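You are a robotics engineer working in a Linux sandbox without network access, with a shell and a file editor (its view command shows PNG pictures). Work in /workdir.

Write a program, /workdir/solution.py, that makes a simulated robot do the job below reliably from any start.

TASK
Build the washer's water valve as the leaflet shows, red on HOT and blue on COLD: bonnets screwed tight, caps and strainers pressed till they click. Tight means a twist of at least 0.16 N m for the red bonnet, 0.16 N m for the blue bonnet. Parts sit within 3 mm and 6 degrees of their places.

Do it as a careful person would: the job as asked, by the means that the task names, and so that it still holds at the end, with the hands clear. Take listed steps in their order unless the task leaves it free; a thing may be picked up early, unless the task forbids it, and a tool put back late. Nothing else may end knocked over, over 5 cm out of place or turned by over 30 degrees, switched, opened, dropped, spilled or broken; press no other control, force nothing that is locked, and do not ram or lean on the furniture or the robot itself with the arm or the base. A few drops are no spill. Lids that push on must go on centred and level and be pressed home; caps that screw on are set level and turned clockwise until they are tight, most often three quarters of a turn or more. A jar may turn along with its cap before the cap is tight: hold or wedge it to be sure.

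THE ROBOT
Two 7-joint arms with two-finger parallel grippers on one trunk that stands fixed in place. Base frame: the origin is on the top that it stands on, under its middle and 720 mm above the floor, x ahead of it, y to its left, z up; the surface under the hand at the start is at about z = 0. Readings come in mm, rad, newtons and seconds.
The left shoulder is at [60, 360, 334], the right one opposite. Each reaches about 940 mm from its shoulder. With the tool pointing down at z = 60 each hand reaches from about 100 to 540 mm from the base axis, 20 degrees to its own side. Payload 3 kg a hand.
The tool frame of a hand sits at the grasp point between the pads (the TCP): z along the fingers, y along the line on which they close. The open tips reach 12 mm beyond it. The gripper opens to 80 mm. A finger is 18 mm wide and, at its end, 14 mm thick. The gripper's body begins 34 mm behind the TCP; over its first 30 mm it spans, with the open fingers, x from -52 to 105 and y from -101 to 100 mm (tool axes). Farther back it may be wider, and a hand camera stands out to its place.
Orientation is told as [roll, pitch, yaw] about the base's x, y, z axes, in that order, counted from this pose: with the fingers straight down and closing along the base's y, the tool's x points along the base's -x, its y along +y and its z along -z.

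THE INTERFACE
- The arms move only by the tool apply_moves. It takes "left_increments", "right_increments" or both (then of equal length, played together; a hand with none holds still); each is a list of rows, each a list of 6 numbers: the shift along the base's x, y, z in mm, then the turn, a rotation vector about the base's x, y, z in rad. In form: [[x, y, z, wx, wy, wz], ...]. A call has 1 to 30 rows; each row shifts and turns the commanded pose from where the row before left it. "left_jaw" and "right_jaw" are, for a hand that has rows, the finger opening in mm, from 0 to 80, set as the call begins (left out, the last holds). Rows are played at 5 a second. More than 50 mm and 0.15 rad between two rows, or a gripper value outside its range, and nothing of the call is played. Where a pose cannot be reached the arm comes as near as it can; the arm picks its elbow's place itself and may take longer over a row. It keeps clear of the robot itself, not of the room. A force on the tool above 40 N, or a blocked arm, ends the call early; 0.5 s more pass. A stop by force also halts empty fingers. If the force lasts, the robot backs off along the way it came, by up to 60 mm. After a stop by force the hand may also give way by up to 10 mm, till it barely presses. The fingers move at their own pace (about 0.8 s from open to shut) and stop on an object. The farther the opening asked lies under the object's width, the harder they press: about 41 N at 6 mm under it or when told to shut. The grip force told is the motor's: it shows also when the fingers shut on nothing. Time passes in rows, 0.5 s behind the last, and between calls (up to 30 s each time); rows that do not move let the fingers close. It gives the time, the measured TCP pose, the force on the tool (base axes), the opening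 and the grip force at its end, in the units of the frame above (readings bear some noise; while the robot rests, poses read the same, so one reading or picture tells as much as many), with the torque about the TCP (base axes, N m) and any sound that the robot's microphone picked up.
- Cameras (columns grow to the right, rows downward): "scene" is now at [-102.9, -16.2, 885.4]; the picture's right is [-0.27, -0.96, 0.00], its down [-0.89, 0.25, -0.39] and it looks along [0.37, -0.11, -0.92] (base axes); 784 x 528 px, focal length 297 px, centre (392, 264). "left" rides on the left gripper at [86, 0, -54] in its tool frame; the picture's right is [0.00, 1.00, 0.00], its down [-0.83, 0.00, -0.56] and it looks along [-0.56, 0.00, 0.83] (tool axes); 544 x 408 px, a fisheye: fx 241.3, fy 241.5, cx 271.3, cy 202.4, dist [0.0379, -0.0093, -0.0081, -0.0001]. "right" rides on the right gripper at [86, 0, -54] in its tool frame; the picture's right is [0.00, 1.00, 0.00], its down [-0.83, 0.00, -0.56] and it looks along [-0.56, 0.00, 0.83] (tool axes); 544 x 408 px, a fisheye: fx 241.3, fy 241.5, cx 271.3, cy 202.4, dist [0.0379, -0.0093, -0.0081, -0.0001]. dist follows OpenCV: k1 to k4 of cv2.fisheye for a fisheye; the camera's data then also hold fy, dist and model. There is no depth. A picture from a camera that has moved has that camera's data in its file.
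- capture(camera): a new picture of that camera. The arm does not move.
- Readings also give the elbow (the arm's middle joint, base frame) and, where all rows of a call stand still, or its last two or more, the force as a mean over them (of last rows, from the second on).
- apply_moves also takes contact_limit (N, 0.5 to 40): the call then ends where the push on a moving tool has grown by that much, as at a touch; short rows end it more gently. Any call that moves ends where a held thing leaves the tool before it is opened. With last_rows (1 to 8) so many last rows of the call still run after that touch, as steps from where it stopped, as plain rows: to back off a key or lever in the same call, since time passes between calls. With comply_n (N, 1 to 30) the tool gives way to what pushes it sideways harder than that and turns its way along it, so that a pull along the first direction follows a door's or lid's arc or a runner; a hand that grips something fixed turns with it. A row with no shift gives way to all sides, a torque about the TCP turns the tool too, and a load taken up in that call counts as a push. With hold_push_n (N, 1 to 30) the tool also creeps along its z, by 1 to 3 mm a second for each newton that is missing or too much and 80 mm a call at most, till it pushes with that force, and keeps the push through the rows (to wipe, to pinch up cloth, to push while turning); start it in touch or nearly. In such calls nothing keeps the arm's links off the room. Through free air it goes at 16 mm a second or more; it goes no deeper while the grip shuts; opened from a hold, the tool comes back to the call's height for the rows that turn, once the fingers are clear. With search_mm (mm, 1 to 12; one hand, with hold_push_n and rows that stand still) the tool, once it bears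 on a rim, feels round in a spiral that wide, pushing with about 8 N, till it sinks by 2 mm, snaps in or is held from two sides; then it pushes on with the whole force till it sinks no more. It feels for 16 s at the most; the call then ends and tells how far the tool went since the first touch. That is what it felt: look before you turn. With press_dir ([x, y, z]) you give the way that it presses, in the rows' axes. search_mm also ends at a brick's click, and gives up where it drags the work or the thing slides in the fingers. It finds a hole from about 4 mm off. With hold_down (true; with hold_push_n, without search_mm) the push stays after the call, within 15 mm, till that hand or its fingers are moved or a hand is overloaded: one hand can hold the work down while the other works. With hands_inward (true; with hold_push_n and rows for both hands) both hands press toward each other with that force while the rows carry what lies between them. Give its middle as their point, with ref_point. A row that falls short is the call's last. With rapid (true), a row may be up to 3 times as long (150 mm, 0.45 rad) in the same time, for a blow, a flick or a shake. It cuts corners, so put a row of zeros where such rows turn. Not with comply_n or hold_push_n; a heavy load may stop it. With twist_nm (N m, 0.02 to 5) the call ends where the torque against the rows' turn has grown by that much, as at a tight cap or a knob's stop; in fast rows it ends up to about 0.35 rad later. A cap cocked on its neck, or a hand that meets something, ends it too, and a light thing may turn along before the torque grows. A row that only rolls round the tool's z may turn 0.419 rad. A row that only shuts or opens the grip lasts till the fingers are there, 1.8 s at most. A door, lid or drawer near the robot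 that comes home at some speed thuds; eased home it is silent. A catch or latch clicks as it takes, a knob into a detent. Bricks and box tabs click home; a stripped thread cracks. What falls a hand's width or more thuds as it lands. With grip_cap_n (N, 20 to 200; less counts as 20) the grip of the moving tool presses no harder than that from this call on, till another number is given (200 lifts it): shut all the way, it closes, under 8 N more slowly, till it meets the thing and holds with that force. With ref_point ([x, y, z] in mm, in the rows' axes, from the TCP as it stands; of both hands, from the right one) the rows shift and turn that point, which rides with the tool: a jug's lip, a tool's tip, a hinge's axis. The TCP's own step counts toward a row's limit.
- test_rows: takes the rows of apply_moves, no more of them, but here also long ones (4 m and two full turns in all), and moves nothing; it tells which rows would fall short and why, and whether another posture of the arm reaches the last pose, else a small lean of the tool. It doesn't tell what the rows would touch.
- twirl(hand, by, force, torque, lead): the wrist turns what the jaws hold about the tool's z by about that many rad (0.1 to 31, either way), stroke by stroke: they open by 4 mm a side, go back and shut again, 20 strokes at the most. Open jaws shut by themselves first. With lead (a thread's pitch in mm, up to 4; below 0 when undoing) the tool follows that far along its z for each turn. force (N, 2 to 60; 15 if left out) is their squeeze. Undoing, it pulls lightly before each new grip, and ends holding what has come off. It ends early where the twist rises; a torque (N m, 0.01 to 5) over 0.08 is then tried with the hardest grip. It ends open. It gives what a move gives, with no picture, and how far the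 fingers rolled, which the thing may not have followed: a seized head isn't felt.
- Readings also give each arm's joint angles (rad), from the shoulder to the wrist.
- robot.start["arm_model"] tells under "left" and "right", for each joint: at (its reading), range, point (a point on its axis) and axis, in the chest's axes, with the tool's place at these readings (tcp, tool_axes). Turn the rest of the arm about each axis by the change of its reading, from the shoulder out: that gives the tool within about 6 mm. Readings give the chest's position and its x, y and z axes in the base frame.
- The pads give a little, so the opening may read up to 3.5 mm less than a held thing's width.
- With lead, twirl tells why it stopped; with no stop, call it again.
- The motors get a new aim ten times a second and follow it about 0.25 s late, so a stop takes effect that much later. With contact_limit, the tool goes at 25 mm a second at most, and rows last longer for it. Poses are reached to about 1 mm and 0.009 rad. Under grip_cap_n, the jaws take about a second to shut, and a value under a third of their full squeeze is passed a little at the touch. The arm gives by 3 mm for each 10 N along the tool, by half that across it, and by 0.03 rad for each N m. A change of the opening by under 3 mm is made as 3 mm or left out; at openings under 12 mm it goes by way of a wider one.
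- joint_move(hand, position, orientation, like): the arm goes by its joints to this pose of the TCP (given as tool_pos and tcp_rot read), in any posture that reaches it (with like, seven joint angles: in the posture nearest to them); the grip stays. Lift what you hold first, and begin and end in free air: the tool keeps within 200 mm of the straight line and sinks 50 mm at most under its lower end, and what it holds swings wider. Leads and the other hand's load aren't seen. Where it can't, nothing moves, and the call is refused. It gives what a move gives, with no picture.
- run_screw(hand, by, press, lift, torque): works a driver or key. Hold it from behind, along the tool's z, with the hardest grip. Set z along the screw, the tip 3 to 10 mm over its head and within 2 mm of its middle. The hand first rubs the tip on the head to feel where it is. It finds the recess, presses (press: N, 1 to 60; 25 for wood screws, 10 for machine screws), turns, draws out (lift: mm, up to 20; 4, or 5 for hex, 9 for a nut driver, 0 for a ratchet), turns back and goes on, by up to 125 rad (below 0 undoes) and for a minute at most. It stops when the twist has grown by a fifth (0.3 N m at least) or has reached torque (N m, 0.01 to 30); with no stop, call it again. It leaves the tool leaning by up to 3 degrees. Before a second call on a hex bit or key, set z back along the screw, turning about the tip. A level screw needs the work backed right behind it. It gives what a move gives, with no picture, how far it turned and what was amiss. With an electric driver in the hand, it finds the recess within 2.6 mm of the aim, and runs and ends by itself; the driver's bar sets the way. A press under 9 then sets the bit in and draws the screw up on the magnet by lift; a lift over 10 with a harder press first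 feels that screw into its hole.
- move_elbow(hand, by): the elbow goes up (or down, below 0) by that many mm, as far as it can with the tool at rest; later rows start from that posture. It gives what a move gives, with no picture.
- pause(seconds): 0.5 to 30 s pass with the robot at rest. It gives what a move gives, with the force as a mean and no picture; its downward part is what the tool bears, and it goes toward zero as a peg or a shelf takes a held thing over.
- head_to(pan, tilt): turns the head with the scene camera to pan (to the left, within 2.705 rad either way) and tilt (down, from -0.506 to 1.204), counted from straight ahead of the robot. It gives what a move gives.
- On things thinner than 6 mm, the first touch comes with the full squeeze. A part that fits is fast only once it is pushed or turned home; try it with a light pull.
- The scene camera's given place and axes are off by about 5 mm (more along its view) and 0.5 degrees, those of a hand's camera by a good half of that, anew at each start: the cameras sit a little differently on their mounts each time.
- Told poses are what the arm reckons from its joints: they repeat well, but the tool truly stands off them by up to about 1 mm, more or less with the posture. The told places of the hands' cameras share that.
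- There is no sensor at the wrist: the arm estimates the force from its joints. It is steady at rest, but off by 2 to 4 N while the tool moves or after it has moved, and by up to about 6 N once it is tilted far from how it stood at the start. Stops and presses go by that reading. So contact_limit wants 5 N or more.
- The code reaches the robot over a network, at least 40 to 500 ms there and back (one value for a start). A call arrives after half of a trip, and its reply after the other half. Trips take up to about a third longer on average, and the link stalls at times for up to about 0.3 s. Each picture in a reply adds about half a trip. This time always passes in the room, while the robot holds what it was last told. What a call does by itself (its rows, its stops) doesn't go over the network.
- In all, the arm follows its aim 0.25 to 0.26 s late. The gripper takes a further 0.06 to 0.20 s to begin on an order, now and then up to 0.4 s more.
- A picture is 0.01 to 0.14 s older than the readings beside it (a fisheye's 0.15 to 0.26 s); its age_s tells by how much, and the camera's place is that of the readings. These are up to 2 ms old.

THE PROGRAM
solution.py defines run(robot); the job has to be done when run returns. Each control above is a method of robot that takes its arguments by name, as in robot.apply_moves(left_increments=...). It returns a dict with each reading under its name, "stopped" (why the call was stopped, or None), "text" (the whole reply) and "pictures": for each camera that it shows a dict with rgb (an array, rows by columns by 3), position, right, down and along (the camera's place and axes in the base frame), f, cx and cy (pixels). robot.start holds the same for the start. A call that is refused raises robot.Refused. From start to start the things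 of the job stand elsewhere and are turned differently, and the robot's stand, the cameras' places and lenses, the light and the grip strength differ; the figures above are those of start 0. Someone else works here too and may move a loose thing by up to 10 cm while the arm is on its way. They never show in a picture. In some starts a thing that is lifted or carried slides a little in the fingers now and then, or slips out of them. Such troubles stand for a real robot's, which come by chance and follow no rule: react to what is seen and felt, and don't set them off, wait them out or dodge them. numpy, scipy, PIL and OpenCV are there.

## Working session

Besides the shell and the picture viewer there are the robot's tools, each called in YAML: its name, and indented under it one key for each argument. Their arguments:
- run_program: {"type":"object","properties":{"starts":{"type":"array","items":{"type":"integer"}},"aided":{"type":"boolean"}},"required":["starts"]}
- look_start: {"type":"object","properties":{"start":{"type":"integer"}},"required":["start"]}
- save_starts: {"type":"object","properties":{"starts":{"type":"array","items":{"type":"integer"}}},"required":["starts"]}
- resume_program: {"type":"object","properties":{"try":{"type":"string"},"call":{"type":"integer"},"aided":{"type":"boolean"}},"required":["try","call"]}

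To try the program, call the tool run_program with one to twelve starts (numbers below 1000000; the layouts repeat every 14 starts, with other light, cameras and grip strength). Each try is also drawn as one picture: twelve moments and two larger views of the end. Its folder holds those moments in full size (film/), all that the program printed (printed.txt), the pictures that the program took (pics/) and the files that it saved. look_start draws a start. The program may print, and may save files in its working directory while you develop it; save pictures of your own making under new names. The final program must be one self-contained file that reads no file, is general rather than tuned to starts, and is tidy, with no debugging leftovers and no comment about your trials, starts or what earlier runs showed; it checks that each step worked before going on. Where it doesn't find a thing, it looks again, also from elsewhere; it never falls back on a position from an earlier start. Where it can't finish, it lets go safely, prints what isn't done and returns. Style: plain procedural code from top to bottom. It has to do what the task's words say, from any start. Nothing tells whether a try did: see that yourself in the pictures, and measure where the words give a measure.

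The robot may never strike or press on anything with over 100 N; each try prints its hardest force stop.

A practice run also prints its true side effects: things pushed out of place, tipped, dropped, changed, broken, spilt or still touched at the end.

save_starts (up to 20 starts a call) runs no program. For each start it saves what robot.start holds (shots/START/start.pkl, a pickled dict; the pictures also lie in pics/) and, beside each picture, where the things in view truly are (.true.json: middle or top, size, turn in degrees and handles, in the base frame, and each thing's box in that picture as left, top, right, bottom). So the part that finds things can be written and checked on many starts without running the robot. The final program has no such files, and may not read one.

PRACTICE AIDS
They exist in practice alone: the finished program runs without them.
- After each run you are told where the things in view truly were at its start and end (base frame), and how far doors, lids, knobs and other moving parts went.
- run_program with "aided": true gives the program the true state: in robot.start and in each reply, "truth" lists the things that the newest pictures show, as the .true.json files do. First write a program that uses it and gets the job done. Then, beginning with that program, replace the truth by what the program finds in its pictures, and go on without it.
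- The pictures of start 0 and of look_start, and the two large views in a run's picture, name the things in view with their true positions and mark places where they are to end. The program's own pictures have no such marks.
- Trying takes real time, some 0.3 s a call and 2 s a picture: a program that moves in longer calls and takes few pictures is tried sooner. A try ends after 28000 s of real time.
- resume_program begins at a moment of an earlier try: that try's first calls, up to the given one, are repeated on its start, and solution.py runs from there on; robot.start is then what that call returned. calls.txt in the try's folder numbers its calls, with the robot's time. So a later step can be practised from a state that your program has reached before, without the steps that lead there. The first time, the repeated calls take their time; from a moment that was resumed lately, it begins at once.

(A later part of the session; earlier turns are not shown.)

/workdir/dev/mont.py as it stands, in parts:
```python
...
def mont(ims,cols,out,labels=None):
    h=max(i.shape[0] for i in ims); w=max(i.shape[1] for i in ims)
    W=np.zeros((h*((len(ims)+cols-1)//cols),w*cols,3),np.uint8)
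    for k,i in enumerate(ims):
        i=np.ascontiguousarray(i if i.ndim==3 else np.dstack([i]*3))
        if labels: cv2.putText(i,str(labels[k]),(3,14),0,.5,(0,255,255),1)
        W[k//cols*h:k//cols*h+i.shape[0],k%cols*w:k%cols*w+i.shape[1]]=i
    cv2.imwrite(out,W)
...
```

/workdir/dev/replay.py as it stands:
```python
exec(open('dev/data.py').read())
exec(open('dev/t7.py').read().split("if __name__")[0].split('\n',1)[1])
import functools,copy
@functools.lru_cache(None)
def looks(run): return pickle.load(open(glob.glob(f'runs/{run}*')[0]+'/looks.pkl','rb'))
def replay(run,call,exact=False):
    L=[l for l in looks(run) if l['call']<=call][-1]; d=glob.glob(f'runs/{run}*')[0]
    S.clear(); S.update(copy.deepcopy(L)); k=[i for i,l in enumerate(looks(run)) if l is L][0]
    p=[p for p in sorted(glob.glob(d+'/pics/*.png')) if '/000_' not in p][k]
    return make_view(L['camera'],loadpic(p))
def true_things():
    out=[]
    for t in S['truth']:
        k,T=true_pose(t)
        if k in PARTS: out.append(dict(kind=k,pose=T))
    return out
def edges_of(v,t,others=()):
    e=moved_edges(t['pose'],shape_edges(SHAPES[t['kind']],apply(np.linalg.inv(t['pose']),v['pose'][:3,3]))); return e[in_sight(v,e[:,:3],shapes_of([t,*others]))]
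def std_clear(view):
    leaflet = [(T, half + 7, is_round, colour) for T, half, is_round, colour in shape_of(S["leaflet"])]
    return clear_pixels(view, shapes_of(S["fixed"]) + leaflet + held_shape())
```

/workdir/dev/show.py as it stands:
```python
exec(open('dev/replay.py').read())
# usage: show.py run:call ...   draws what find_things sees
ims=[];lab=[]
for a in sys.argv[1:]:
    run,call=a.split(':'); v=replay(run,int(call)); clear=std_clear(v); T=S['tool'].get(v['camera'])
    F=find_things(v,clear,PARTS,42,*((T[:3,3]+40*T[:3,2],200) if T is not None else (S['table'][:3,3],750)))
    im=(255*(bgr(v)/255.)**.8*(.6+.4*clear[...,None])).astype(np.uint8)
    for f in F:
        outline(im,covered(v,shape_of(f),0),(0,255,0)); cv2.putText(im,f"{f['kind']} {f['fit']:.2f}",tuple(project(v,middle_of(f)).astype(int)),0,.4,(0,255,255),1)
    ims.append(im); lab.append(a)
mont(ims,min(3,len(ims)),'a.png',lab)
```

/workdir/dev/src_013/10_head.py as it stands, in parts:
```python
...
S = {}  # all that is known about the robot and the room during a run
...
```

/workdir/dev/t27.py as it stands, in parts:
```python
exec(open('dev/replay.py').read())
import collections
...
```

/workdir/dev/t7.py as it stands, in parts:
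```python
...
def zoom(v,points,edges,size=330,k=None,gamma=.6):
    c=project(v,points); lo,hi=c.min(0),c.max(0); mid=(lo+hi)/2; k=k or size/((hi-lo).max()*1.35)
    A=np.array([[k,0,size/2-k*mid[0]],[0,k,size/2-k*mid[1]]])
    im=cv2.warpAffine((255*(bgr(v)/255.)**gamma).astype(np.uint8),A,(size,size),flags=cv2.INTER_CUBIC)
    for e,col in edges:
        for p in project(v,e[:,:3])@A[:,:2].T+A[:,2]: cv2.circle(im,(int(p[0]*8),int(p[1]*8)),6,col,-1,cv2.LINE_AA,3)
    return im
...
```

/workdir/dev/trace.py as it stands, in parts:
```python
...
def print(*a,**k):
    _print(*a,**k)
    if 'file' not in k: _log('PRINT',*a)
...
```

```bash
cd /workdir; cut -c1-260 runs/016_start288/log.txt | grep -v "^\[.*\]     \(valve\|lower\)" | sed -n 1,140p
```

```text
[ 16   41s] REFUSED joint_move it found no way there; nothing moved [-1.42, 1.44, 1.65, 2.9, -1.3, 1.66, -2.45]
[ 17   42s] REFUSED joint_move it found no way there; nothing moved [-1.42, 1.44, 1.65, 2.9, -1.3, 1.66, -2.45]
[ 17   42s] REFUSED joint_move it found no way there; nothing moved [-1.37, 1.26, 1.66, 2.84, -1.16, 1.6, -2.31]
[ 18   44s] REFUSED joint_move it found no way there; nothing moved [-1.37, 1.26, 1.66, 2.84, -1.16, 1.6, -2.31]
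[ 19   46s] REFUSED joint_move it found no way there; nothing moved [-1.42, 1.44, 1.65, 2.9, -1.3, 1.66, -2.45]
[ 19   46s] REFUSED joint_move it found no way there; nothing moved [-1.41, 1.24, 1.68, 2.88, -1.18, 1.54, -2.42]
[ 19   46s] REFUSED joint_move it found no way there; nothing moved [-1.4, 1.14, 1.7, 2.87, -1.11, 1.48, -2.41]
[ 20   48s] REFUSED joint_move it found no way there; nothing moved [-1.42, 1.44, 1.65, 2.9, -1.3, 1.66, -2.45]
[ 20   48s] REFUSED joint_move it found no way there; nothing moved [-1.44, 1.18, 1.71, 2.9, -1.15, 1.47, -2.48]
[ 20   48s] REFUSED joint_move it found no way there; nothing moved [-1.45, 1.05, 1.74, 2.89, -1.07, 1.38, -2.49]
[ 21   50s] REFUSED joint_move it found no way there; nothing moved [-1.42, 1.44, 1.65, 2.9, -1.3, 1.66, -2.45]
[ 21   50s] REFUSED joint_move it found no way there; nothing moved [-1.47, 1.14, 1.74, 2.91, -1.12, 1.43, -2.52]
[ 21   50s] REFUSED joint_move it found no way there; nothing moved [-1.49, 0.99, 1.78, 2.91, -1.03, 1.32, -2.55]
[ 22   52s] REFUSED joint_move it found no way there; nothing moved [-1.42, 1.44, 1.65, 2.9, -1.3, 1.66, -2.45]
[ 22   52s] REFUSED joint_move it found no way there; nothing moved [-1.48, 1.15, 1.75, 2.91, -1.13, 1.43, -2.53]
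[ 22   52s] REFUSED joint_move it found no way there; nothing moved [-1.5, 1.01, 1.8, 2.92, -1.04, 1.32, -2.57]
[ 23   54s] REFUSED joint_move it found no way there; nothing moved [-1.42, 1.44, 1.65, 2.9, -1.3, 1.66, -2.45]
[ 23   54s] REFUSED joint_move it found no way there; nothing moved [-1.49, 1.16, 1.76, 2.92, -1.13, 1.44, -2.54]
[ 23   54s] REFUSED joint_move it found no way there; nothing moved [-1.52, 1.02, 1.81, 2.93, -1.04, 1.33, -2.58]
[ 24   56s] REFUSED joint_move it found no way there; nothing moved [-1.42, 1.44, 1.65, 2.9, -1.3, 1.66, -2.45]
[ 24   56s] REFUSED joint_move it found no way there; nothing moved [-1.5, 1.17, 1.77, 2.92, -1.13, 1.43, -2.55]
[ 24   56s] REFUSED joint_move it found no way there; nothing moved [-1.54, 1.03, 1.82, 2.93, -1.04, 1.32, -2.6]
[ 25   57s] REFUSED joint_move it found no way there; nothing moved [-1.42, 1.44, 1.65, 2.9, -1.3, 1.66, -2.45]
[ 25   57s] REFUSED joint_move it found no way there; nothing moved [-1.51, 1.16, 1.78, 2.93, -1.12, 1.43, -2.56]
[ 25   57s] REFUSED joint_move it found no way there; nothing moved [-1.56, 1.02, 1.84, 2.94, -1.03, 1.31, -2.62]
[ 26   59s] REFUSED joint_move it found no way there; nothing moved [-1.42, 1.44, 1.65, 2.9, -1.3, 1.66, -2.45]
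[ 26   59s] REFUSED joint_move it found no way there; nothing moved [-1.52, 1.16, 1.78, 2.93, -1.12, 1.43, -2.57]
[ 26   59s] REFUSED joint_move it found no way there; nothing moved [-1.57, 1.03, 1.85, 2.94, -1.03, 1.31, -2.63]
[ 27   61s] REFUSED joint_move it found no way there; nothing moved [-1.42, 1.44, 1.65, 2.9, -1.3, 1.66, -2.45]
[ 27   61s] REFUSED joint_move it found no way there; nothing moved [-1.52, 1.17, 1.78, 2.93, -1.12, 1.43, -2.57]
[ 27   61s] REFUSED joint_move it found no way there; nothing moved [-1.57, 1.03, 1.85, 2.94, -1.03, 1.32, -2.64]
[ 28   63s] REFUSED joint_move it found no way there; nothing moved [-1.42, 1.44, 1.65, 2.9, -1.3, 1.66, -2.45]
[ 28   63s] REFUSED joint_move it found no way there; nothing moved [-1.52, 1.17, 1.79, 2.93, -1.12, 1.43, -2.57]
[ 28   63s] REFUSED joint_move it found no way there; nothing moved [-1.57, 1.04, 1.85, 2.94, -1.03, 1.32, -2.64]
[ 29   65s] REFUSED joint_move it found no way there; nothing moved [-1.42, 1.44, 1.65, 2.9, -1.3, 1.66, -2.45]
[ 29   65s] REFUSED joint_move it found no way there; nothing moved [-1.52, 1.17, 1.79, 2.93, -1.12, 1.43, -2.57]
[ 29   65s] REFUSED joint_move it found no way there; nothing moved [-1.58, 1.04, 1.85, 2.94, -1.03, 1.32, -2.64]
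[ 30   67s] REFUSED joint_move it found no way there; nothing moved [-1.42, 1.44, 1.65, 2.9, -1.3, 1.66, -2.45]
[ 30   67s] REFUSED joint_move it found no way there; nothing moved [-1.52, 1.17, 1.79, 2.93, -1.12, 1.44, -2.57]
[ 30   67s] REFUSED joint_move it found no way there; nothing moved [-1.58, 1.04, 1.86, 2.94, -1.03, 1.33, -2.64]
[ 31   68s] REFUSED joint_move it found no way there; nothing moved [-1.42, 1.44, 1.65, 2.9, -1.3, 1.66, -2.45]
[ 31   68s] REFUSED joint_move it found no way there; nothing moved [-1.53, 1.18, 1.79, 2.93, -1.13, 1.43, -2.57]
[ 31   68s] REFUSED joint_move it found no way there; nothing moved [-1.59, 1.05, 1.86, 2.94, -1.04, 1.32, -2.64]
[ 32   70s] REFUSED joint_move it found no way there; nothing moved [-1.42, 1.44, 1.65, 2.9, -1.3, 1.66, -2.45]
[ 32   70s] REFUSED joint_move it found no way there; nothing moved [-1.53, 1.18, 1.79, 2.93, -1.12, 1.44, -2.58]
[ 32   70s] REFUSED joint_move it found no way there; nothing moved [-1.59, 1.05, 1.87, 2.94, -1.04, 1.33, -2.64]
[ 33   72s] REFUSED joint_move it found no way there; nothing moved [-1.42, 1.44, 1.65, 2.9, -1.3, 1.66, -2.45]
[ 33   72s] REFUSED joint_move it found no way there; nothing moved [-1.53, 1.18, 1.79, 2.93, -1.12, 1.44, -2.58]
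[ 33   72s] REFUSED joint_move it found no way there; nothing moved [-1.59, 1.05, 1.86, 2.94, -1.04, 1.33, -2.64]
[ 34   74s] REFUSED joint_move it found no way there; nothing moved [-1.42, 1.44, 1.65, 2.9, -1.3, 1.66, -2.45]
[ 34   74s] REFUSED joint_move it found no way there; nothing moved [-1.53, 1.18, 1.79, 2.93, -1.12, 1.44, -2.58]
[ 34   74s] REFUSED joint_move it found no way there; nothing moved [-1.59, 1.05, 1.86, 2.94, -1.04, 1.33, -2.64]
[ 35   76s] REFUSED joint_move it found no way there; nothing moved [-1.42, 1.44, 1.65, 2.9, -1.3, 1.66, -2.45]
[ 35   76s] REFUSED joint_move it found no way there; nothing moved [-1.53, 1.18, 1.79, 2.93, -1.12, 1.44, -2.58]
[ 35   76s] REFUSED joint_move it found no way there; nothing moved [-1.59, 1.05, 1.86, 2.94, -1.04, 1.33, -2.64]
[ 36   78s] TRAVEL FAILED right [-1.42, 1.44, 1.65, 2.9, -1.3, 1.66, -2.45] at [-1.64, 0.92, 1.93, 2.95, -0.95, 1.22, -2.7] cpu 1
[ 42   90s] calibrate 3 [-0.4  2.9 -1.6] [ 296.5 -199.4    0. ] -44.68 0.87
[ 57  124s] calibrate 4 [-2.5  1.  -2. ] [ 296.4 -199.6    0. ] -45.03 0.88
[ 57  124s] survey 85s [('red bonnet', [593.0, -430.0], 16), ('coil', [148.0, 119.0], 10), ('blue bonnet', [572.0, -211.0], 22), ('strainer', [680.0, -293.0], 17), ('coil', [302.0, -402.0], 9), ('holder', [445.0, -198.0], 11), ('plunger', [467.0, -215.0], 8), 
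[ 57  124s] install diaphragm red
[ 57  124s]   pick diaphragm left [ 337.4 -101.    20.5] lean -0.00 tilt 0.00
[ 60  157s]     fit diaphragm moved [-0.5  0.3  0.1] [-0.  0. -0.] share 0.80 true-est [-0.7 -0.3 -0.1] tilt 0 yaw 15.0 est yaw -0 tilt 0
[ 60  157s]     fit diaphragm moved [0.3 0.3 0.1] [0. 0. 0.] share 0.82 true-est [-0.7 -0.3 -0.1] tilt 0 yaw 15.0 est yaw 0 tilt 0
[ 65  172s]   picked w 6.5
[ 65  172s]   fit_part left  0
[ 69  176s]     fit diaphragm moved [-0.6  0.4 -0.6] [-0.  -0.4 -0. ] share 0.96 true-est [-0.2  0.   0.6] tilt 0 yaw 15.0 est yaw -0 tilt 1
[ 77  187s]     on site [0. 0. 3.] true-est [-1.1  0.3  0. ] tilt 0 yaw 15.0
[ 77  187s] install diaphragm blue
[ 77  187s]   pick diaphragm left [243.5  -8.4  20.5] lean -0.00 tilt 0.00
[ 80  191s]     fit diaphragm moved [-0.8 -0.2  0.1] [-0.  0. -0.] share 0.82 true-est [-1.4 -0.4 -0.1] tilt 0 yaw 79.0 est yaw -0 tilt 0
[ 80  191s]     fit diaphragm moved [ 0.9 -0.1  0.1] [-0.  0.  0.] share 0.83 true-est [-1.4 -0.5 -0.1] tilt 0 yaw 79.0 est yaw 0 tilt 0
[ 85  205s]   picked w 6.8
[ 85  205s]   fit_part left  0
[ 90  212s]     fit diaphragm moved [-0.6  0.2 -0.8] [-0.  -0.3 -0. ] share 0.84 true-est [-0.5 -0.3  0.1] tilt 2 yaw 79.0 est yaw 0 tilt 0
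[ 98  223s]     on site [0. 0. 3.] true-est [-0.7 -0.1  0. ] tilt 0 yaw 79.0
[ 98  223s] install red bonnet red
[ 98  223s]   pick red bonnet right [ 605.3 -431.5   17.1] lean -0.40 tilt 1.87
[104  240s]     fit red bonnet moved [1.6 0.7 0.1] [-0.  -0.  -2.1] share 0.87 true-est [ 0.8  0.2 -0.2] tilt 107 yaw -2.0 est yaw -2 tilt 107
[104  240s]     fit red bonnet moved [ 1.8 -1.   0.1] [-0.  -0.   1.3] share 0.84 true-est [ 0.9  0.2 -0.2] tilt 107 yaw -2.0 est yaw -2 tilt 107
[109  254s]   picked w 14.5
[109  254s]   put right 0.37
[114  268s]     fit red bonnet moved [ 0.6  0.5 -0.7] [0.  1.4 0. ] share 0.68 true-est [-1.3  1.  -0.8] tilt 21 yaw -45.0 est yaw 135 tilt 20
[121  281s]   was put [ 363.2 -325.9  123.5] cpu 7s
[121  281s]   pick red bonnet left [ 367.  -329.3   42. ] lean -0.00 tilt 0.00
[128  296s]     fit red bonnet moved [-1.1  0.2  0. ] [-0. -0. -0.] share 0.86 true-est [-0.9 -0.2 -0. ] tilt 0 yaw -44.0 est yaw -0 tilt 0
[128  296s]     fit red bonnet moved [ 0.1 -0.6  0. ] [-0. -0. -0.] share 0.87 true-est [-0.8 -0.3 -0. ] tilt 0 yaw -44.0 est yaw -0 tilt 0
[133  308s]   picked w 15.0
[133  308s]   fit_part left  0
[137  314s]     fit red bonnet moved [ 0.3  1.  -0.5] [-0.   0.4 -0. ] share 0.87 true-est [-0.4 -0.5 -0.5] tilt 0 yaw -44.0 est yaw 0 tilt 0
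[140  356s]      twirl {'by': 12, 'force': 30, 'torque': 0.22, 'lead': 2.0} [ 267.4 -171.5   86.9] F [-0.7, 1.2, -2.1] w 25.0 None {'fingers rolled': 12.008, 'strokes': 5}
[141  392s]      twirl {'by': 12, 'force': 30, 'torque': 0.22, 'lead': 2.0} [ 267.6 -171.2   84.7] F [-1.8, -0.1, -0.6] w 24.5 the twist at the wrist rose to the torque asked for {'fingers rolled': 6.283, 'strokes': 5}
[144  397s] install blue bonnet blue
[144  397s]   pick blue bonnet left [142.3 -71.4  17.5] lean 0.65 tilt 1.87
[148  404s]     fit blue bonnet moved [-0.2  0.4  0. ] [-0.   0.   0.6] share 0.75 true-est [ 0.3  0.6 -0.2] tilt 107 yaw 71.0 est yaw 71 tilt 107
[148  404s]     fit blue bonnet moved [-0.7 -0.5  0. ] [-0.   0.  -0.1] share 0.76 true-est [ 0.3  0.6 -0.2] tilt 107 yaw 71.0 est yaw 71 tilt 107
[152  414s] PRINT the hand is stopped on its way down to the blue bonnet; trying again
[152  414s] RECOVER
[160  427s]     on site None true-est [-188.7  147.9  -56. ] tilt 107 yaw 109.0
[160  427s]   pick blue bonnet left [138.8 -97.7  42.1] lean 0.33 tilt 1.87
[164  434s]     fit blue bonnet moved [ 1.   0.2 -0. ] [ 0.  -0.   2.7] share 0.79 true-est [-1.1  0.2 -0.1] tilt 107 yaw 109.0 est yaw 67 tilt 107
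[164  434s]     fit blue bonnet moved [ 1.2 -0.4 -0. ] [ 0.  -0.   3.3] share 0.78 true-est [-1.1  0.2 -0.1] tilt 107 yaw 109.0 est yaw 67 tilt 107
[169  446s]   picked w 15.6
[169  446s]   put left 1.87
[172  448s]     fit blue bonnet moved [ 0.5  1.2 -0.8] [-0.3  0.6 -0. ] share 0.69 true-est [-1.4  0.5 -1. ] tilt 107 yaw 117.0 est yaw 75 tilt 107
[179  460s]   was put [ 181.8 -111.5  118.2] cpu 3s
[179  460s]   pick blue bonnet left [183.2 -83.8  17.1] lean -0.40 tilt 1.87
[182  472s]     fit blue bonnet moved [ 0.7 -0.   0. ] [ 0.  -0.  -0.3] share 0.82 true-est [-1.   0.7 -0.2] tilt 107 yaw 118.0 est yaw 75 tilt 107
[182  472s]     fit blue bonnet moved [-0.2 -0.4  0. ] [ 0.  -0.  -0.3] share 0.84 true-est [-1.   0.6 -0.2] tilt 107 yaw 118.0 est yaw 75 tilt 107
[187  483s]   picked w 15.0
[187  483s]   put left 0.37
[192  495s]     fit blue bonnet moved [ 0.1  0.2 -1.2] [0.  1.7 0. ] share 0.80 true-est [-2.2 -1.4 -0.3] tilt 21 yaw 14.0 est yaw -150 tilt 20
[199  507s]   was put [130.4 -96.8 123.9] cpu 6s
[199  507s]   pick blue bonnet left [131.8 -95.8  42. ] lean -0.00 tilt 0.00
[203  515s]     fit blue bonnet moved [ 0.8 -0.8  0. ] [-0. -0.  0.] share 0.80 true-est [-0.2  0.3 -0. ] tilt 0 yaw 15.0 est yaw 0 tilt 0
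[203  515s]     fit blue bonnet moved [-0.5 -0.6  0. ] [-0. -0. -0.] share 0.76 true-est [-0.3  0.3 -0. ] tilt 0 yaw 15.0 est yaw -0 tilt 0
[208  527s]   picked w 15.6
[208  527s]   fit_part left  1
[213  533s]     fit blue bonnet moved [ 0.2  0.  -1.2] [ 0.1  0.5 -0. ] share 0.68 true-est [-0.3 -0.4 -0.8] tilt 0 yaw 30.0 est yaw 15 tilt 1
[216  577s]      twirl {'by': 12, 'force': 30, 'torque': 0.22, 'lead': 2.0} [ 323.7 -228.    86.9] F [-1.3, 1.6, -0.9] w 25.5 None {'fingers rolled': 12.008, 'strokes': 5}
[217  612s]      twirl {'by': 12, 'force': 30, 'torque': 0.22, 'lead': 2.0} [ 324.  -227.4   85.1] F [0.8, 0.8, -0.9] w 26.0 the twist at the wrist rose to the torque asked for {'fingers rolled': 6.458, 'strokes': 5}
[220  617s] install plunger red
[220  617s]   pick plunger left [ 421.5 -181.5   59. ] lean -0.00 tilt 0.00
[223  620s]     fit plunger moved [-0.8  0.1 -0. ] [ 0. -0. -0.] share 0.72 true-est [-0.7 -0.   0. ] tilt 0 yaw -37.0 est yaw 143 tilt 0
[228  633s]      apply_moves {} [ 420.1 -182.4  134.1] F [0.5, 1.2, -3.8] w 0.0 stopped in row 6 (left hand): the held thing left the tool {"left joints allow a turn about the tool's z of": [3.491, -3.316]}
[228  633s] PRINT the plunger slipped out of the fingers; trying again
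[228  633s] RECOVER
[234  642s]     on site None true-est [179.9 -24.7 -60. ] tilt 90 yaw -117.0
[234  642s]   pick plunger left [ 466.1 -216.8   59. ] lean 0.00 tilt 0.00
[237  646s]     fit plunger moved [ 0.1  0.2 -0. ] [-0.  0.  0.] share 0.81 true-est [-0.4  0.2 -0. ] tilt 0 yaw -37.0 est yaw 143 tilt 0
[242  660s]   picked w 8.5
[242  660s]   fit_part left  1
[245  663s]     fit plunger moved [-0.4  0.3 -0.2] [ 0.1 -0.4  0. ] share 0.88 true-est [-0.3  0.5 -0.1] tilt 1 yaw -45.0 est yaw 135 tilt 0
[253  677s]     on site [0. 0. 0.] true-est [-1.1  0.3  0. ] tilt 0 yaw -45.0
[253  677s] install plunger blue
[253  677s] SEARCH plunger
[264  702s]   pick plunger left [ 421.4 -182.5   59. ] lean -0.00 tilt 0.00
[267  708s]     fit plunger moved [-2.6  1.8 -0. ] [-0. -0. -0.] share 0.42 true-est [ 29.1 -14.7  -5. ] tilt 90 yaw -117.0 est yaw 143 tilt 0
[272  719s] PRINT the fingers do not feel the plunger where it was seen; trying again
[272  719s] RECOVER
[279  730s]     on site None true-est [-57.7  56.9   0. ] tilt 0 yaw -45.0
```

```bash
cd /workdir; cut -c1-220 runs/016_start288/log.txt | grep -v "^\[.*\]     \(valve\|lower\)" | sed -n 140,220p; python dev/show.py 016_start288:223 016_start288:230 016_start288:237 016_start288:258 016_start288:267 016_start288:275; cat dev/data.py; cat dev/t7.py | head -40
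```

```text
[279  730s]     on site None true-est [-57.7  56.9   0. ] tilt 0 yaw -45.0
[279  730s]   pick plunger left [ 420.9 -182.7   59. ] lean 0.00 tilt 0.00
[282  734s]     fit plunger moved [1.9 1.  0. ] [-0.  0.  0.] share 0.58 true-est [ 25.  -14.2  -5. ] tilt 90 yaw -117.0 est yaw 144 tilt 0
[287  745s] PRINT the fingers do not feel the plunger where it was seen; trying again
[287  745s] RECOVER
[294  756s]     on site None true-est [-57.7  56.9   0. ] tilt 0 yaw -45.0
[294  756s]   pick plunger left [ 421.4 -182.9   59. ] lean -0.00 tilt 0.00
[297  760s]     fit plunger moved [0.4 0.5 0. ] [-0.  0. -0.] share 0.25 true-est [ 26.2 -13.6  -5. ] tilt 90 yaw -117.0 est yaw 143 tilt 0
[297  760s]   NOT AS PLANNED w 79.7
[297  760s] SEARCH plunger
[309  787s]   pick plunger left [ 421.5 -182.4   59. ] lean -0.00 tilt 0.00
[312  794s]     fit plunger moved [ 0.1  3.7 -0. ] [-0.  0. -0.] share 0.42 true-est [ 26.4 -17.2  -5. ] tilt 90 yaw -117.0 est yaw 143 tilt 0
[312  794s]   NOT AS PLANNED w 79.7
[312  794s] SEARCH plunger
[324  823s]   pick plunger left [ 421.5 -182.4   59. ] lean 0.00 tilt 0.00
[327  829s]     fit plunger moved [-0.   3.5 -0. ] [-0.  0. -0.] share 0.46 true-est [ 26.5 -17.1  -5. ] tilt 90 yaw -117.0 est yaw 143 tilt 0
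[327  829s]   NOT AS PLANNED w 79.7
[327  829s] SEARCH plunger
[338  858s]   pick plunger left [ 422.  -182.4   59. ] lean 0.00 tilt 0.00
[341  864s]     fit plunger moved [-0.4  3.3 -0. ] [-0.  0. -0.] share 0.40 true-est [ 26.4 -16.9  -5. ] tilt 90 yaw -117.0 est yaw 144 tilt 0
[341  864s]   NOT AS PLANNED w 79.7
[341  864s] SEARCH plunger
[352  892s]   pick plunger left [ 421.4 -182.4   59. ] lean 0.00 tilt 0.00
[355  899s]     fit plunger moved [ 0.1  3.6 -0. ] [-0.  0. -0.] share 0.43 true-est [ 26.5 -17.2  -5. ] tilt 90 yaw -117.0 est yaw 144 tilt 0
[355  899s]   NOT AS PLANNED w 79.7
[355  899s] SEARCH plunger
[366  928s]   pick plunger left [ 421.6 -182.4   59. ] lean 0.00 tilt 0.00
[369  934s]     fit plunger moved [-0.2  3.1 -0. ] [-0.  0. -0.] share 0.44 true-est [ 26.6 -16.7  -5. ] tilt 90 yaw -117.0 est yaw 144 tilt 0
[369  934s]   NOT AS PLANNED w 79.7
[369  934s] SEARCH plunger
[381  964s]   pick plunger left [ 421.8 -182.2   59. ] lean -0.00 tilt 0.00
[384  970s]     fit plunger moved [-0.2  3.1 -0. ] [-0.  0. -0.] share 0.44 true-est [ 26.5 -16.8  -5. ] tilt 90 yaw -117.0 est yaw 143 tilt 0
[384  970s]   NOT AS PLANNED w 79.7
[384  970s] SEARCH plunger
[395 1000s]   pick plunger left [ 421.7 -182.3   59. ] lean 0.00 tilt 0.00
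[398 1006s]     fit plunger moved [-0.1  3.6 -0. ] [-0.  0. -0.] share 0.51 true-est [ 26.4 -17.2  -5. ] tilt 90 yaw -117.0 est yaw 143 tilt 0
[398 1006s]   NOT AS PLANNED w 79.7
[398 1006s] SEARCH plunger
[410 1036s]   pick plunger left [ 422.  -182.4   59. ] lean 0.00 tilt 0.00
[413 1042s]     fit plunger moved [-0.3  3.7 -0. ] [-0.  0. -0.] share 0.46 true-est [ 26.3 -17.3  -5. ] tilt 90 yaw -117.0 est yaw 144 tilt 0
[413 1042s]   NOT AS PLANNED w 79.7
[413 1042s] SEARCH plunger
[424 1068s]   pick plunger left [ 421.7 -182.3   59. ] lean -0.00 tilt 0.00
[427 1074s]     fit plunger moved [-0.1  3.2 -0. ] [-0.  0.  0.] share 0.42 true-est [ 26.5 -16.9  -5. ] tilt 90 yaw -117.0 est yaw 144 tilt 0
[427 1074s]   NOT AS PLANNED w 79.7
[427 1074s] SEARCH plunger
[438 1101s]   pick plunger left [ 421.4 -182.3   59. ] lean 0.00 tilt 0.00
[441 1107s]     fit plunger moved [ 0.1  3.4 -0. ] [-0.  0. -0.] share 0.36 true-est [ 26.6 -17.1  -5. ] tilt 90 yaw -117.0 est yaw 144 tilt 0
[441 1107s]   NOT AS PLANNED w 79.7
[441 1107s] SEARCH plunger
[452 1135s]   pick plunger left [ 421.7 -182.5   59. ] lean -0.00 tilt 0.00
[455 1141s]     fit plunger moved [-0.1  3.1 -0. ] [-0.  0. -0.] share 0.34 true-est [ 26.4 -16.6  -5. ] tilt 90 yaw -117.0 est yaw 144 tilt 0
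[455 1141s]   NOT AS PLANNED w 79.7
[455 1141s] SEARCH plunger
[467 1169s]   pick plunger left [ 421.3 -182.6   59. ] lean 0.00 tilt 0.00
[470 1175s]     fit plunger moved [ 0.4  3.3 -0. ] [-0.  0. -0.] share 0.37 true-est [ 26.3 -16.7  -5. ] tilt 90 yaw -117.0 est yaw 143 tilt 0
[470 1175s]   NOT AS PLANNED w 79.7
[470 1175s] SEARCH plunger
[481 1202s]   pick plunger left [ 421.9 -182.6   59. ] lean 0.00 tilt 0.00
[484 1208s]     fit plunger moved [-0.1  3.4 -0. ] [-0.  0. -0.] share 0.34 true-est [ 26.2 -16.8  -5. ] tilt 90 yaw -117.0 est yaw 144 tilt 0
[484 1208s]   NOT AS PLANNED w 79.7
[484 1208s] PRINT the plunger does not come to hand; trying again
[484 1208s] RECOVER
[490 1220s]     on site None true-est [-57.7  56.9   0. ] tilt 0 yaw -45.0
[490 1220s] SEARCH plunger
[502 1247s]   pick plunger left [ 421.5 -182.1   59. ] lean 0.00 tilt 0.00
[505 1253s]     fit plunger moved [-0.1  3.  -0. ] [-0.  0. -0.] share 0.46 true-est [ 26.6 -16.8  -5. ] tilt 90 yaw -117.0 est yaw 144 tilt 0
[505 1253s]   NOT AS PLANNED w 79.7
[505 1253s] SEARCH plunger
[517 1281s]   pick plunger left [ 421.7 -182.5   59. ] lean 0.00 tilt 0.00
[520 1287s]     fit plunger moved [-0.2  3.5 -0. ] [-0.  0. -0.] share 0.42 true-est [ 26.5 -17.   -5. ] tilt 90 yaw -117.0 est yaw 143 tilt 0
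[520 1287s]   NOT AS PLANNED w 79.7
[520 1287s] SEARCH plunger
[531 1314s]   pick plunger left [ 421.6 -182.5   59. ] lean -0.00 tilt 0.00
[534 1321s]     fit plunger moved [-0.3  3.4 -0. ] [-0.  0. -0.] share 0.46 true-est [ 26.6 -16.9  -5. ] tilt 90 yaw -117.0 est yaw 143 tilt 0
[534 1321s]   NOT AS PLANNED w 79.7
[534 1321s] SEARCH plunger
[545 1348s]   pick plunger left [ 421.6 -182.3   59. ] lean 0.00 tilt 0.00
[548 1354s]     fit plunger moved [-0.2  3.2 -0. ] [-0.  0. -0.] share 0.39 true-est [ 26.5 -16.8  -5. ] tilt 90 yaw -117.0 est yaw 144 tilt 0
[548 1354s]   NOT AS PLANNED w 79.7
[548 1354s] SEARCH plunger
exec(open('dev/common.py').read())
def things_of(s):
    out=[]
    for t in truth(s):
        k,T=true_pose(t)
        if k!='leaflet': out.append(dict(kind=k,pose=T))
    return out
def leaflet_of(s):
    return [true_pose(t)[1] for t in truth(s) if t['name']=='leaflet'][0]
def valve_of(s):
    L=s%14
    yaw={12:-90,2:-135,6:-135,9:-135}.get(L,-45); c={12:(250,-150),2:(283,212),6:(283,212),9:(283,212)}.get(L,(283,-212))
    return pose((*c,0),np.radians(yaw)*UP)@pose((0,19.5,0))
def run_view(path,jaw=80):
    """a wrist picture of an old run; the joints are made up"""
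    pic=loadpic(path); hand=path.split('_')[-1][:-4]
    C=camera_pose(pic); R=np.array([[0,1,0],[-0.83,0,-0.56],[-0.56,0,0.83]]).T
    M=np.eye(4); M[:3,:3]=Rotation.from_matrix(R).as_matrix(); M[:3,3]=(86,0,-54)
    T=C@np.linalg.inv(M); q=postures(hand,T)
    S['tool'][hand]=T; S['joints'][hand]=q[np.argmin(np.abs(q[:,2]))]; S['jaw'][hand]=jaw
    o=other(hand); S['joints'][o]=np.array([-1.5,-1.2,0,2.8,0,1.5,0.]); 
    return make_view(hand,pic)
exec(open('dev/data.py').read())
def held_views(runs=('010_start9','010_start12')):
    for run in runs:
        s=int(run.split('start')[1]); d=start(s)
        for kind,hand,in_hand,tool,told,mount,jaw,joints,tr,rgb in pickle.load(open(f'runs/{run}/held.pkl','rb')):
            pic=dict(d['pictures'][hand]); pic.update(rgb=rgb,position=told[:3,3],right=told[:3,0],down=told[:3,1],along=told[:3,2])
            S['tool'][hand]=tool; S['joints'][hand]=joints; S['jaw'][hand]=jaw; S['mount'][hand]=mount
            v=make_view(hand,pic); v['rgb']=rgb.astype(np.float32)
            yield kind,hand,in_hand,tool,v
def zoom(v,points,edges,size=330,k=None,gamma=.6):
    c=project(v,points); lo,hi=c.min(0),c.max(0); mid=(lo+hi)/2; k=k or size/((hi-lo).max()*1.35)
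    A=np.array([[k,0,size/2-k*mid[0]],[0,k,size/2-k*mid[1]]])
    im=cv2.warpAffine((255*(bgr(v)/255.)**gamma).astype(np.uint8),A,(size,size),flags=cv2.INTER_CUBIC)
    for e,col in edges:
        for p in project(v,e[:,:3])@A[:,:2].T+A[:,2]: cv2.circle(im,(int(p[0]*8),int(p[1]*8)),6,col,-1,cv2.LINE_AA,3)
    return im
if __name__=='__main__':
    ims=[];lab=[]
    for kind,hand,in_hand,tool,v in held_views(('010_start9',)):
        T=tool@in_hand; e=moved_edges(T,shape_edges(SHAPES[kind],apply(np.linalg.inv(T),v['pose'][:3,3])))
        ims.append(zoom(v,e[:,:3],[(e,(0,255,0))],300)); lab.append(kind+' '+hand)
    mont(ims,5,'a.png',lab)
```

View /workdir/a.png

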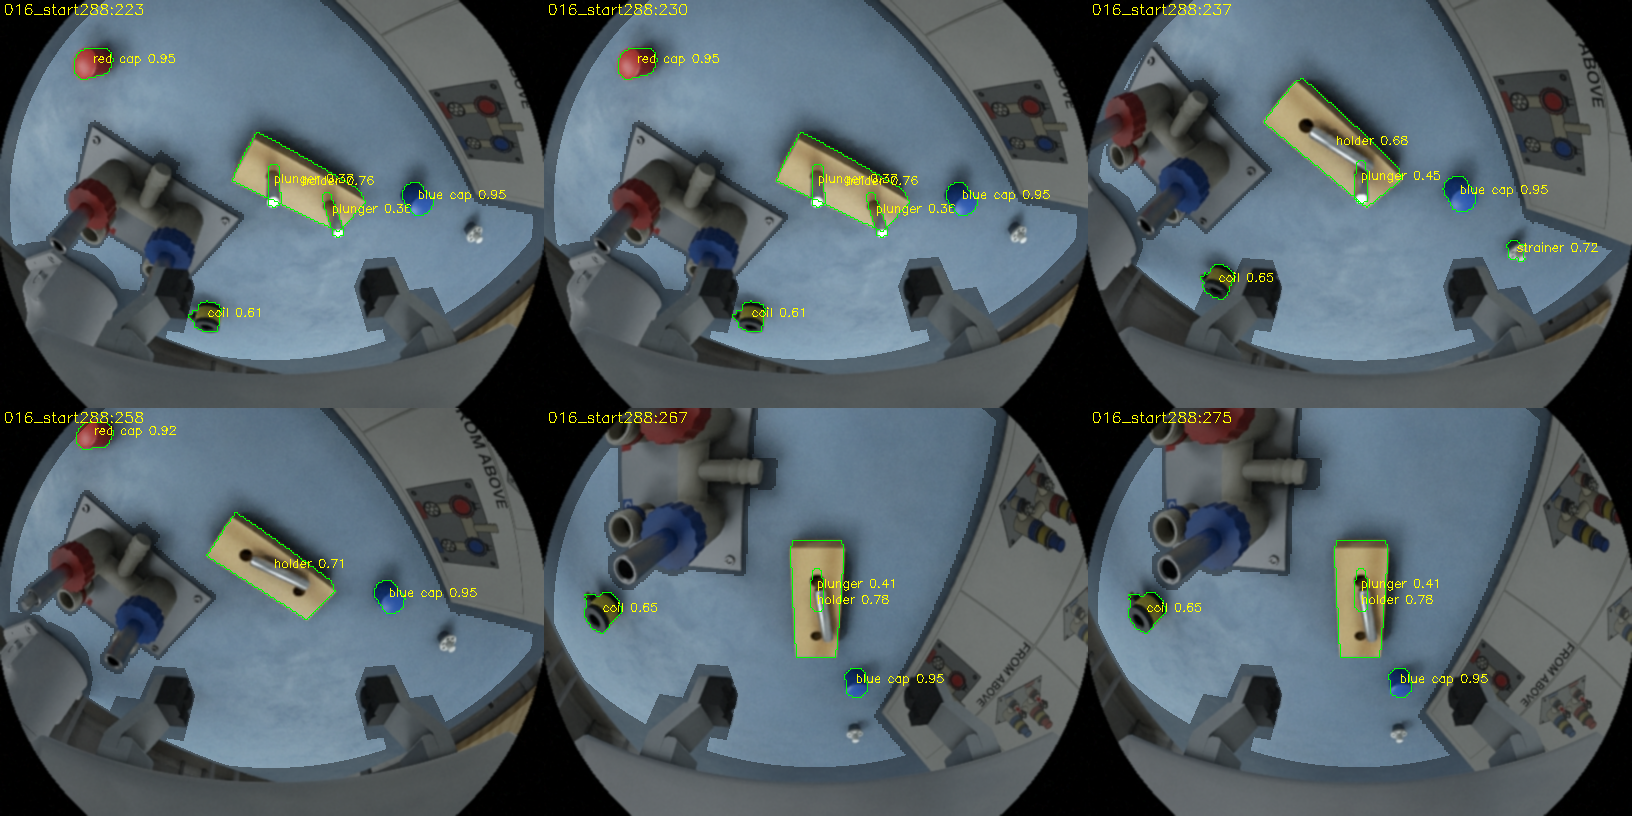

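```bash
cd /workdir; grep -h -B2 -A1 "left the tool\|slipped" runs/01[1-6]*/log.txt | cut -c1-200 | grep -v "fit \|^--" | head -120
```

```text
[ 41   85s]   pick diaphragm left [395.4  36.8  20.5] lean -0.00 tilt 0.00
[ 48  128s]      apply_moves {} [394.8  38.   95.8] F [0.6, -0.9, -0.6] w 0.0 stopped in row 6 (left hand): the held thing left the tool {"left joints allow a turn about the tool's z of": [2.618, -4.7
[ 48  128s] PRINT the diaphragm slipped out of the fingers; trying again
[ 48  128s] RECOVER
[ 51  131s]   pick diaphragm left [394.2  39.   20.5] lean -0.00 tilt 0.00
[ 58  144s]      apply_moves {} [393.9  40.2  69.9] F [0.5, -0.7, -0.6] w 0.0 stopped in row 4 (left hand): the held thing left the tool {"left joints allow a turn about the tool's z of": [2.618, -4.7
[ 58  144s] PRINT the diaphragm slipped out of the fingers; trying again
[ 58  144s] RECOVER
[ 60  139s]      apply_moves {} [ 557.2 -402.2   81.8] F [2.7, -1.0, 0.5] w 0.0 stopped in row 5 (right hand): the held thing left the tool {"right joints allow a turn about the tool's z of": [2.094, 
[ 60  139s] PRINT the diaphragm slipped out of the fingers; trying again
[ 60  139s] RECOVER
[177  529s]   pick plunger right [157. 122.  59.] lean -0.00 tilt 0.00
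[184  541s]      apply_moves {} [157.6 123.  114.7] F [-0.9, -0.4, -2.5] w 0.0 stopped in row 5 (right hand): the held thing left the tool {"right joints allow a turn about the tool's z of": [3.142, -
[184  541s] PRINT the plunger slipped out of the fingers; trying again
[184  541s] RECOVER
[183  440s]      apply_moves {} [398.3 300.1  68.5] F [0.6, -3.2, 0.3] w 0.0 stopped in row 5 (right hand): the held thing left the tool {"right joints allow a turn about the tool's z of": [2.793, -4.
[183  440s] PRINT the blue bonnet slipped out of the fingers; trying again
[183  440s] RECOVER
[407 1004s]      apply_moves {} [ 419.7 -312.5   93.3] F [0.4, -1.9, 0.1] w 0.0 stopped in row 6 (left hand): the held thing left the tool {"left joints allow a turn about the tool's z of": [2.443, -3
[407 1004s] PRINT the strainer slipped out of the fingers; trying again
[407 1004s] RECOVER
[194  474s]      apply_moves {} [ 456.  -239.3  115.9] F [0.2, 0.4, -1.2] w 0.0 stopped in row 5 (left hand): the held thing left the tool {"left joints allow a turn about the tool's z of": [3.491, -2
[194  474s] PRINT the red bonnet slipped out of the fingers; trying again
[194  474s] RECOVER
[220  617s]   pick plunger left [ 421.5 -181.5   59. ] lean -0.00 tilt 0.00
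[228  633s]      apply_moves {} [ 420.1 -182.4  134.1] F [0.5, 1.2, -3.8] w 0.0 stopped in row 6 (left hand): the held thing left the tool {"left joints allow a turn about the tool's z of": [3.491, -3
[228  633s] PRINT the plunger slipped out of the fingers; trying again
[228  633s] RECOVER
[190  537s]      apply_moves {} [312.4 -28.5  69.9] F [-0.3, -0.1, -3.0] w 0.0 stopped in row 5 (left hand): the held thing left the tool {"left joints allow a turn about the tool's z of": [5.236, -1.
[190  537s] PRINT the blue bonnet slipped out of the fingers; trying again
[190  537s] RECOVER
[302  852s]      apply_moves {} [ 351.4 -359.3  103.1] F [-0.1, 2.0, -2.8] w 0.0 stopped in row 6 (left hand): the held thing left the tool {"left joints allow a turn about the tool's z of": [3.316, -
[302  852s] PRINT the coil slipped out of the fingers; trying again
[302  852s] RECOVER
```

```bash
cd /workdir; cut -c1-220 runs/016_start291/log.txt | grep -v "^\[.*\]     \(valve\|lower\)" | grep -n "" | sed -n '/install coil/,$p' | head -90
```

```text
97:[293  833s] install coil red
98:[293  833s]   pick coil left [ 350.6 -358.9   32. ] lean -0.00 tilt 0.00
99:[297  840s]     fit coil moved [0.9 0.2 0. ] [ 0.  -0.   1.6] share 0.87 true-est [-1.6  0.3 -0. ] tilt 0 yaw 20.0 est yaw 21 tilt 0
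100:[297  840s]     fit coil moved [-0.3 -0.2 -0. ] [ 0.  -0.  -1.7] share 0.89 true-est [-1.5  0.3  0. ] tilt 0 yaw 20.0 est yaw 21 tilt 0
101:[302  852s]      apply_moves {} [ 351.4 -359.3  103.1] F [-0.1, 2.0, -2.8] w 0.0 stopped in row 6 (left hand): the held thing left the tool {"left joints allow a turn about the tool's z of": [3.316, -2.443]}
102:[302  852s] PRINT the coil slipped out of the fingers; trying again
103:[302  852s] RECOVER
104:[310  865s]     fit coil moved [ 0.6  0.6 -0. ] [-0.   0.   4.4] share 0.28 true-est [-178.   -68.8  -79. ] tilt 0 yaw 11.0 est yaw 154 tilt 0
105:[310  865s]     on site None true-est [-178.8  -69.1  -58. ] tilt 0 yaw 11.0
106:[310  865s]   pick coil left [ 400.3 -356.2   18. ] lean -0.00 tilt 1.57
107:[313  880s]     fit coil moved [0.2 0.5 0. ] [0.  0.  0.4] share 0.61 true-est [-5.1  8.  -3. ] tilt 90 yaw -112.0 est yaw -22 tilt 90
108:[313  880s]     fit coil moved [-0.5 -0.2  0. ] [0.  0.  0.5] share 0.63 true-est [-5.2  8.  -3. ] tilt 90 yaw -112.0 est yaw -22 tilt 90
109:[317  890s] PRINT the hand is stopped on its way down to the coil; trying again
110:[317  890s] RECOVER
111:[324  903s]     fit coil moved [0.6 0.7 0.2] [-0.   0.  -7.8] share 0.38 true-est [-178.   -68.8  -79.2] tilt 0 yaw 11.0 est yaw 142 tilt 0
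112:[324  903s]     on site None true-est [-178.8  -69.1  -58. ] tilt 0 yaw 11.0
113:[324  903s]   pick coil left [ 401.1 -357.9   18. ] lean -0.00 tilt 1.57
114:[327  918s]     fit coil moved [ 0.1 -0.9 -0. ] [-0.  -0.   4.6] share 0.76 true-est [-3.5  6.7 -3. ] tilt 90 yaw -112.0 est yaw -21 tilt 90
115:[327  918s]     fit coil moved [-1.7 -0.5  0. ] [-0.  -0.   1.6] share 0.78 true-est [-3.6  6.7 -3. ] tilt 90 yaw -112.0 est yaw -22 tilt 90
116:[331  929s] PRINT the hand is stopped on its way down to the coil; trying again
117:[331  929s] RECOVER
118:[338  941s]     fit coil moved [-1.1  0.3  0.2] [ 0.  -0.  -8.2] share 0.26 true-est [-178.5  -68.   -79.2] tilt 0 yaw 11.0 est yaw 82 tilt 0
119:[338  941s]     on site None true-est [-178.8  -69.1  -58. ] tilt 0 yaw 11.0
120:[338  941s]   pick coil right [ 399.  -358.1   18. ] lean 0.25 tilt 1.57
121:[346  966s]     fit coil moved [ 0.6  0.5 -0.1] [ 0.   0.  -2.2] share 0.67 true-est [-4.7  7.4 -2.9] tilt 90 yaw -112.0 est yaw -21 tilt 90
122:[346  966s]     fit coil moved [ 0.7  0.8 -0.1] [ 0.   0.  -2.3] share 0.67 true-est [-4.8  7.4 -2.9] tilt 90 yaw -112.0 est yaw -21 tilt 90
123:[351  980s] PRINT the fingers do not feel the coil where it was seen; trying again
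124:[351  980s] RECOVER
125:[363 1002s]     fit coil moved [ 0.5 -0.9 -0.2] [ 0.  0. -8.] share 0.33 true-est [-178.6  -70.1  -78.8] tilt 0 yaw 11.0 est yaw 157 tilt 0
126:[363 1002s]     on site None true-est [-178.8  -69.1  -58. ] tilt 0 yaw 11.0
127:[363 1002s]   pick coil right [ 398.  -360.9   18. ] lean -0.00 tilt 1.57
128:[370 1031s]     fit coil moved [-1.1  0.4 -0. ] [-0. -0.  0.] share 0.76 true-est [-3.4  7.4 -3. ] tilt 90 yaw -110.0 est yaw -19 tilt 90
129:[370 1031s]     fit coil moved [-0.9  0.3 -0. ] [-0.  -0.  -0.5] share 0.75 true-est [-3.4  7.4 -3. ] tilt 90 yaw -110.0 est yaw -19 tilt 90
130:[374 1042s] PRINT the hand is stopped on its way down to the coil; trying again
131:[374 1042s] RECOVER
132:[384 1062s]     fit coil moved [ 0.6 -0.9  0.7] [0.  0.  9.2] share 0.37 true-est [-177.8  -69.3  -79.7] tilt 0 yaw 11.0 est yaw -126 tilt 0
133:[384 1062s]     on site None true-est [-178.8  -69.1  -58. ] tilt 0 yaw 11.0
134:[384 1062s]   pick coil right [ 397.8 -360.5   18. ] lean -0.25 tilt 1.57
135:[390 1088s]     fit coil moved [0.8 0.5 0. ] [ 0.   0.  -0.5] share 0.65 true-est [-4.4  8.  -3. ] tilt 90 yaw -110.0 est yaw -19 tilt 90
136:[390 1088s]     fit coil moved [0.5 0.  0.1] [ 0.   0.  -3.4] share 0.67 true-est [-4.4  8.  -3. ] tilt 90 yaw -110.0 est yaw -19 tilt 90
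137:[394 1100s] PRINT the hand is stopped on its way down to the coil; trying again
138:[394 1100s] RECOVER
139:[405 1121s]     fit coil moved [0.8 0.5 0.4] [-0.  -0.  12.3] share 0.34 true-est [-177.9  -69.   -79.4] tilt 0 yaw 11.0 est yaw 162 tilt 0
140:[405 1121s]     on site None true-est [-178.8  -69.1  -58. ] tilt 0 yaw 11.0
141:[405 1121s]   pick coil left [ 398.8 -360.9   18. ] lean 0.45 tilt 1.57
142:[409 1139s]     fit coil moved [ 0.1 -0.4 -0. ] [-0. -0.  3.] share 0.72 true-est [-4.4  7.6 -3. ] tilt 90 yaw -110.0 est yaw -20 tilt 90
143:[409 1139s]     fit coil moved [-1.  -0.6 -0.1] [-0. -0.  3.] share 0.73 true-est [-4.4  7.6 -2.9] tilt 90 yaw -110.0 est yaw -20 tilt 90
144:[413 1149s] PRINT the hand is stopped on its way down to the coil; trying again
145:[413 1149s] RECOVER
146:[421 1162s]     fit coil moved [-0.8  0.1  0.3] [ 0.  -0.  -3.9] share 0.22 true-est [-178.8  -68.3  -79.3] tilt 0 yaw 11.0 est yaw 86 tilt 0
147:[421 1162s]     on site None true-est [-178.8  -69.1  -58. ] tilt 0 yaw 11.0
148:[421 1162s]   pick coil left [ 398.3 -362.1   18. ] lean -0.45 tilt 1.57
149:[424 1182s]     fit coil moved [-0.2 -0.5  0.1] [0.  0.  2.6] share 0.56 true-est [-6.7  8.4 -3.1] tilt 90 yaw -110.0 est yaw -20 tilt 90
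150:[424 1182s]     fit coil moved [-0.4 -0.8  0.1] [0.  0.  2.6] share 0.56 true-est [-6.7  8.3 -3.1] tilt 90 yaw -110.0 est yaw -20 tilt 90
151:[429 1194s] PRINT the fingers do not feel the coil where it was seen; trying again
152:[429 1194s] RECOVER
153:[436 1207s]     fit coil moved [ 1.  -0.3 -0.4] [-0.  0.  8.] share 0.29 true-est [-178.1  -69.8  -78.6] tilt 0 yaw 11.0 est yaw 158 tilt 0
154:[436 1207s]     on site None true-est [-178.8  -69.1  -58. ] tilt 0 yaw 11.0
155:[436 1207s]   pick coil right [ 388.6 -361.5   18. ] lean -0.45 tilt 1.57
156:[444 1232s]     fit coil moved [-0.9  0.   0.2] [-0.  -0.   3.1] share 0.56 true-est [-3.5  7.4 -3.2] tilt 90 yaw -106.0 est yaw 165 tilt 90
157:[444 1232s]     fit coil moved [-0.9 -0.3  0.3] [-0.  -0.   0.1] share 0.58 true-est [-3.6  7.4 -3.3] tilt 90 yaw -106.0 est yaw 165 tilt 90
158:[449 1246s] PRINT the fingers do not feel the coil where it was seen; trying again
159:[449 1246s] RECOVER
160:[461 1268s]     fit coil moved [0.7 0.7 0.3] [-0.   0.  -3.8] share 0.32 true-est [-177.9  -68.9  -79.3] tilt 0 yaw 11.0 est yaw 146 tilt 0
161:[461 1268s]     on site None true-est [-178.8  -69.1  -58. ] tilt 0 yaw 11.0
162:[461 1268s]   pick coil right [ 396.4 -366.2   18. ] lean 0.65 tilt 1.57
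163:[468 1284s]     fit coil moved [ 0.3  0.1 -0.1] [ 0.   0.  -1.3] share 0.67 true-est [-4.5  7.3 -2.9] tilt 90 yaw -111.0 est yaw -20 tilt 90
164:[468 1284s]     fit coil moved [-0.6  0.3 -0.1] [-0.  -0.  -1.4] share 0.64 true-est [-4.5  7.4 -2.9] tilt 90 yaw -111.0 est yaw -21 tilt 90
165:[472 1294s] PRINT the hand is stopped on its way down to the coil; trying again
166:[472 1294s] PRINT Stopped: the coil could not be fitted.
167:[472 1294s] PRINT Not done: coil on the red side, coil on the blue side, cap on the red side, cap on the blue side, strainer on the red side, strainer on the blue side
168:[476 1303s] end cpu 327.91352356
```

```bash
cd /workdir; cat > dev/t31.py <<'E'
exec(open('dev/replay.py').read())
ims=[];lab=[]
for c in (313,327,346,370,390,409,424,444,468):
    v=replay('016_start291',c)
    tr=[t for t in S['truth'] if 'coil' in t['name'] and 'cap' not in t['name']]
    t=min(tr,key=lambda t:abs(t['centre'][1]+360))
    print({k:t[k] for k in t if k!='box'})
    p=np.array(t['centre'],float)
    pts=p+np.array([(x,y,z) for x in(-22,22) for y in (-22,22) for z in (-15,20)])
    ims.append(zoom(v,pts,[],400)); lab.append(str(c))
mont(ims,3,'a.png',lab)
E
python dev/t31.py
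```

```text
{'name': 'solenoid coil', 'centre': [396.0, -349.0, 15.0], 'size': [36.0, 49.0, 34.0], 'yaw': -112.0, 'tilt': 90, 'foot_top_z': [-12.0, 42.0]}
{'name': 'solenoid coil', 'centre': [396.0, -350.0, 15.0], 'size': [36.0, 49.0, 34.0], 'yaw': -112.0, 'tilt': 90, 'foot_top_z': [-12.0, 42.0]}
{'name': 'solenoid coil', 'centre': [396.0, -351.0, 15.0], 'size': [36.0, 49.0, 34.0], 'yaw': -112.0, 'tilt': 90, 'foot_top_z': [-12.0, 42.0]}
{'name': 'solenoid coil', 'centre': [395.0, -354.0, 15.0], 'size': [36.0, 49.0, 34.0], 'yaw': -110.0, 'tilt': 90, 'foot_top_z': [-12.0, 42.0]}
{'name': 'solenoid coil', 'centre': [395.0, -354.0, 15.0], 'size': [36.0, 49.0, 34.0], 'yaw': -110.0, 'tilt': 90, 'foot_top_z': [-12.0, 42.0]}
{'name': 'solenoid coil', 'centre': [395.0, -354.0, 15.0], 'size': [36.0, 49.0, 34.0], 'yaw': -110.0, 'tilt': 90, 'foot_top_z': [-12.0, 42.0]}
{'name': 'solenoid coil', 'centre': [395.0, -355.0, 15.0], 'size': [36.0, 49.0, 34.0], 'yaw': -110.0, 'tilt': 90, 'foot_top_z': [-12.0, 42.0]}
{'name': 'solenoid coil', 'centre': [393.0, -357.0, 15.0], 'size': [36.0, 49.0, 34.0], 'yaw': -106.0, 'tilt': 90, 'foot_top_z': [-12.0, 42.0]}
{'name': 'solenoid coil', 'centre': [394.0, -360.0, 15.0], 'size': [36.0, 49.0, 34.0], 'yaw': -111.0, 'tilt': 90, 'foot_top_z': [-12.0, 42.0]}
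```

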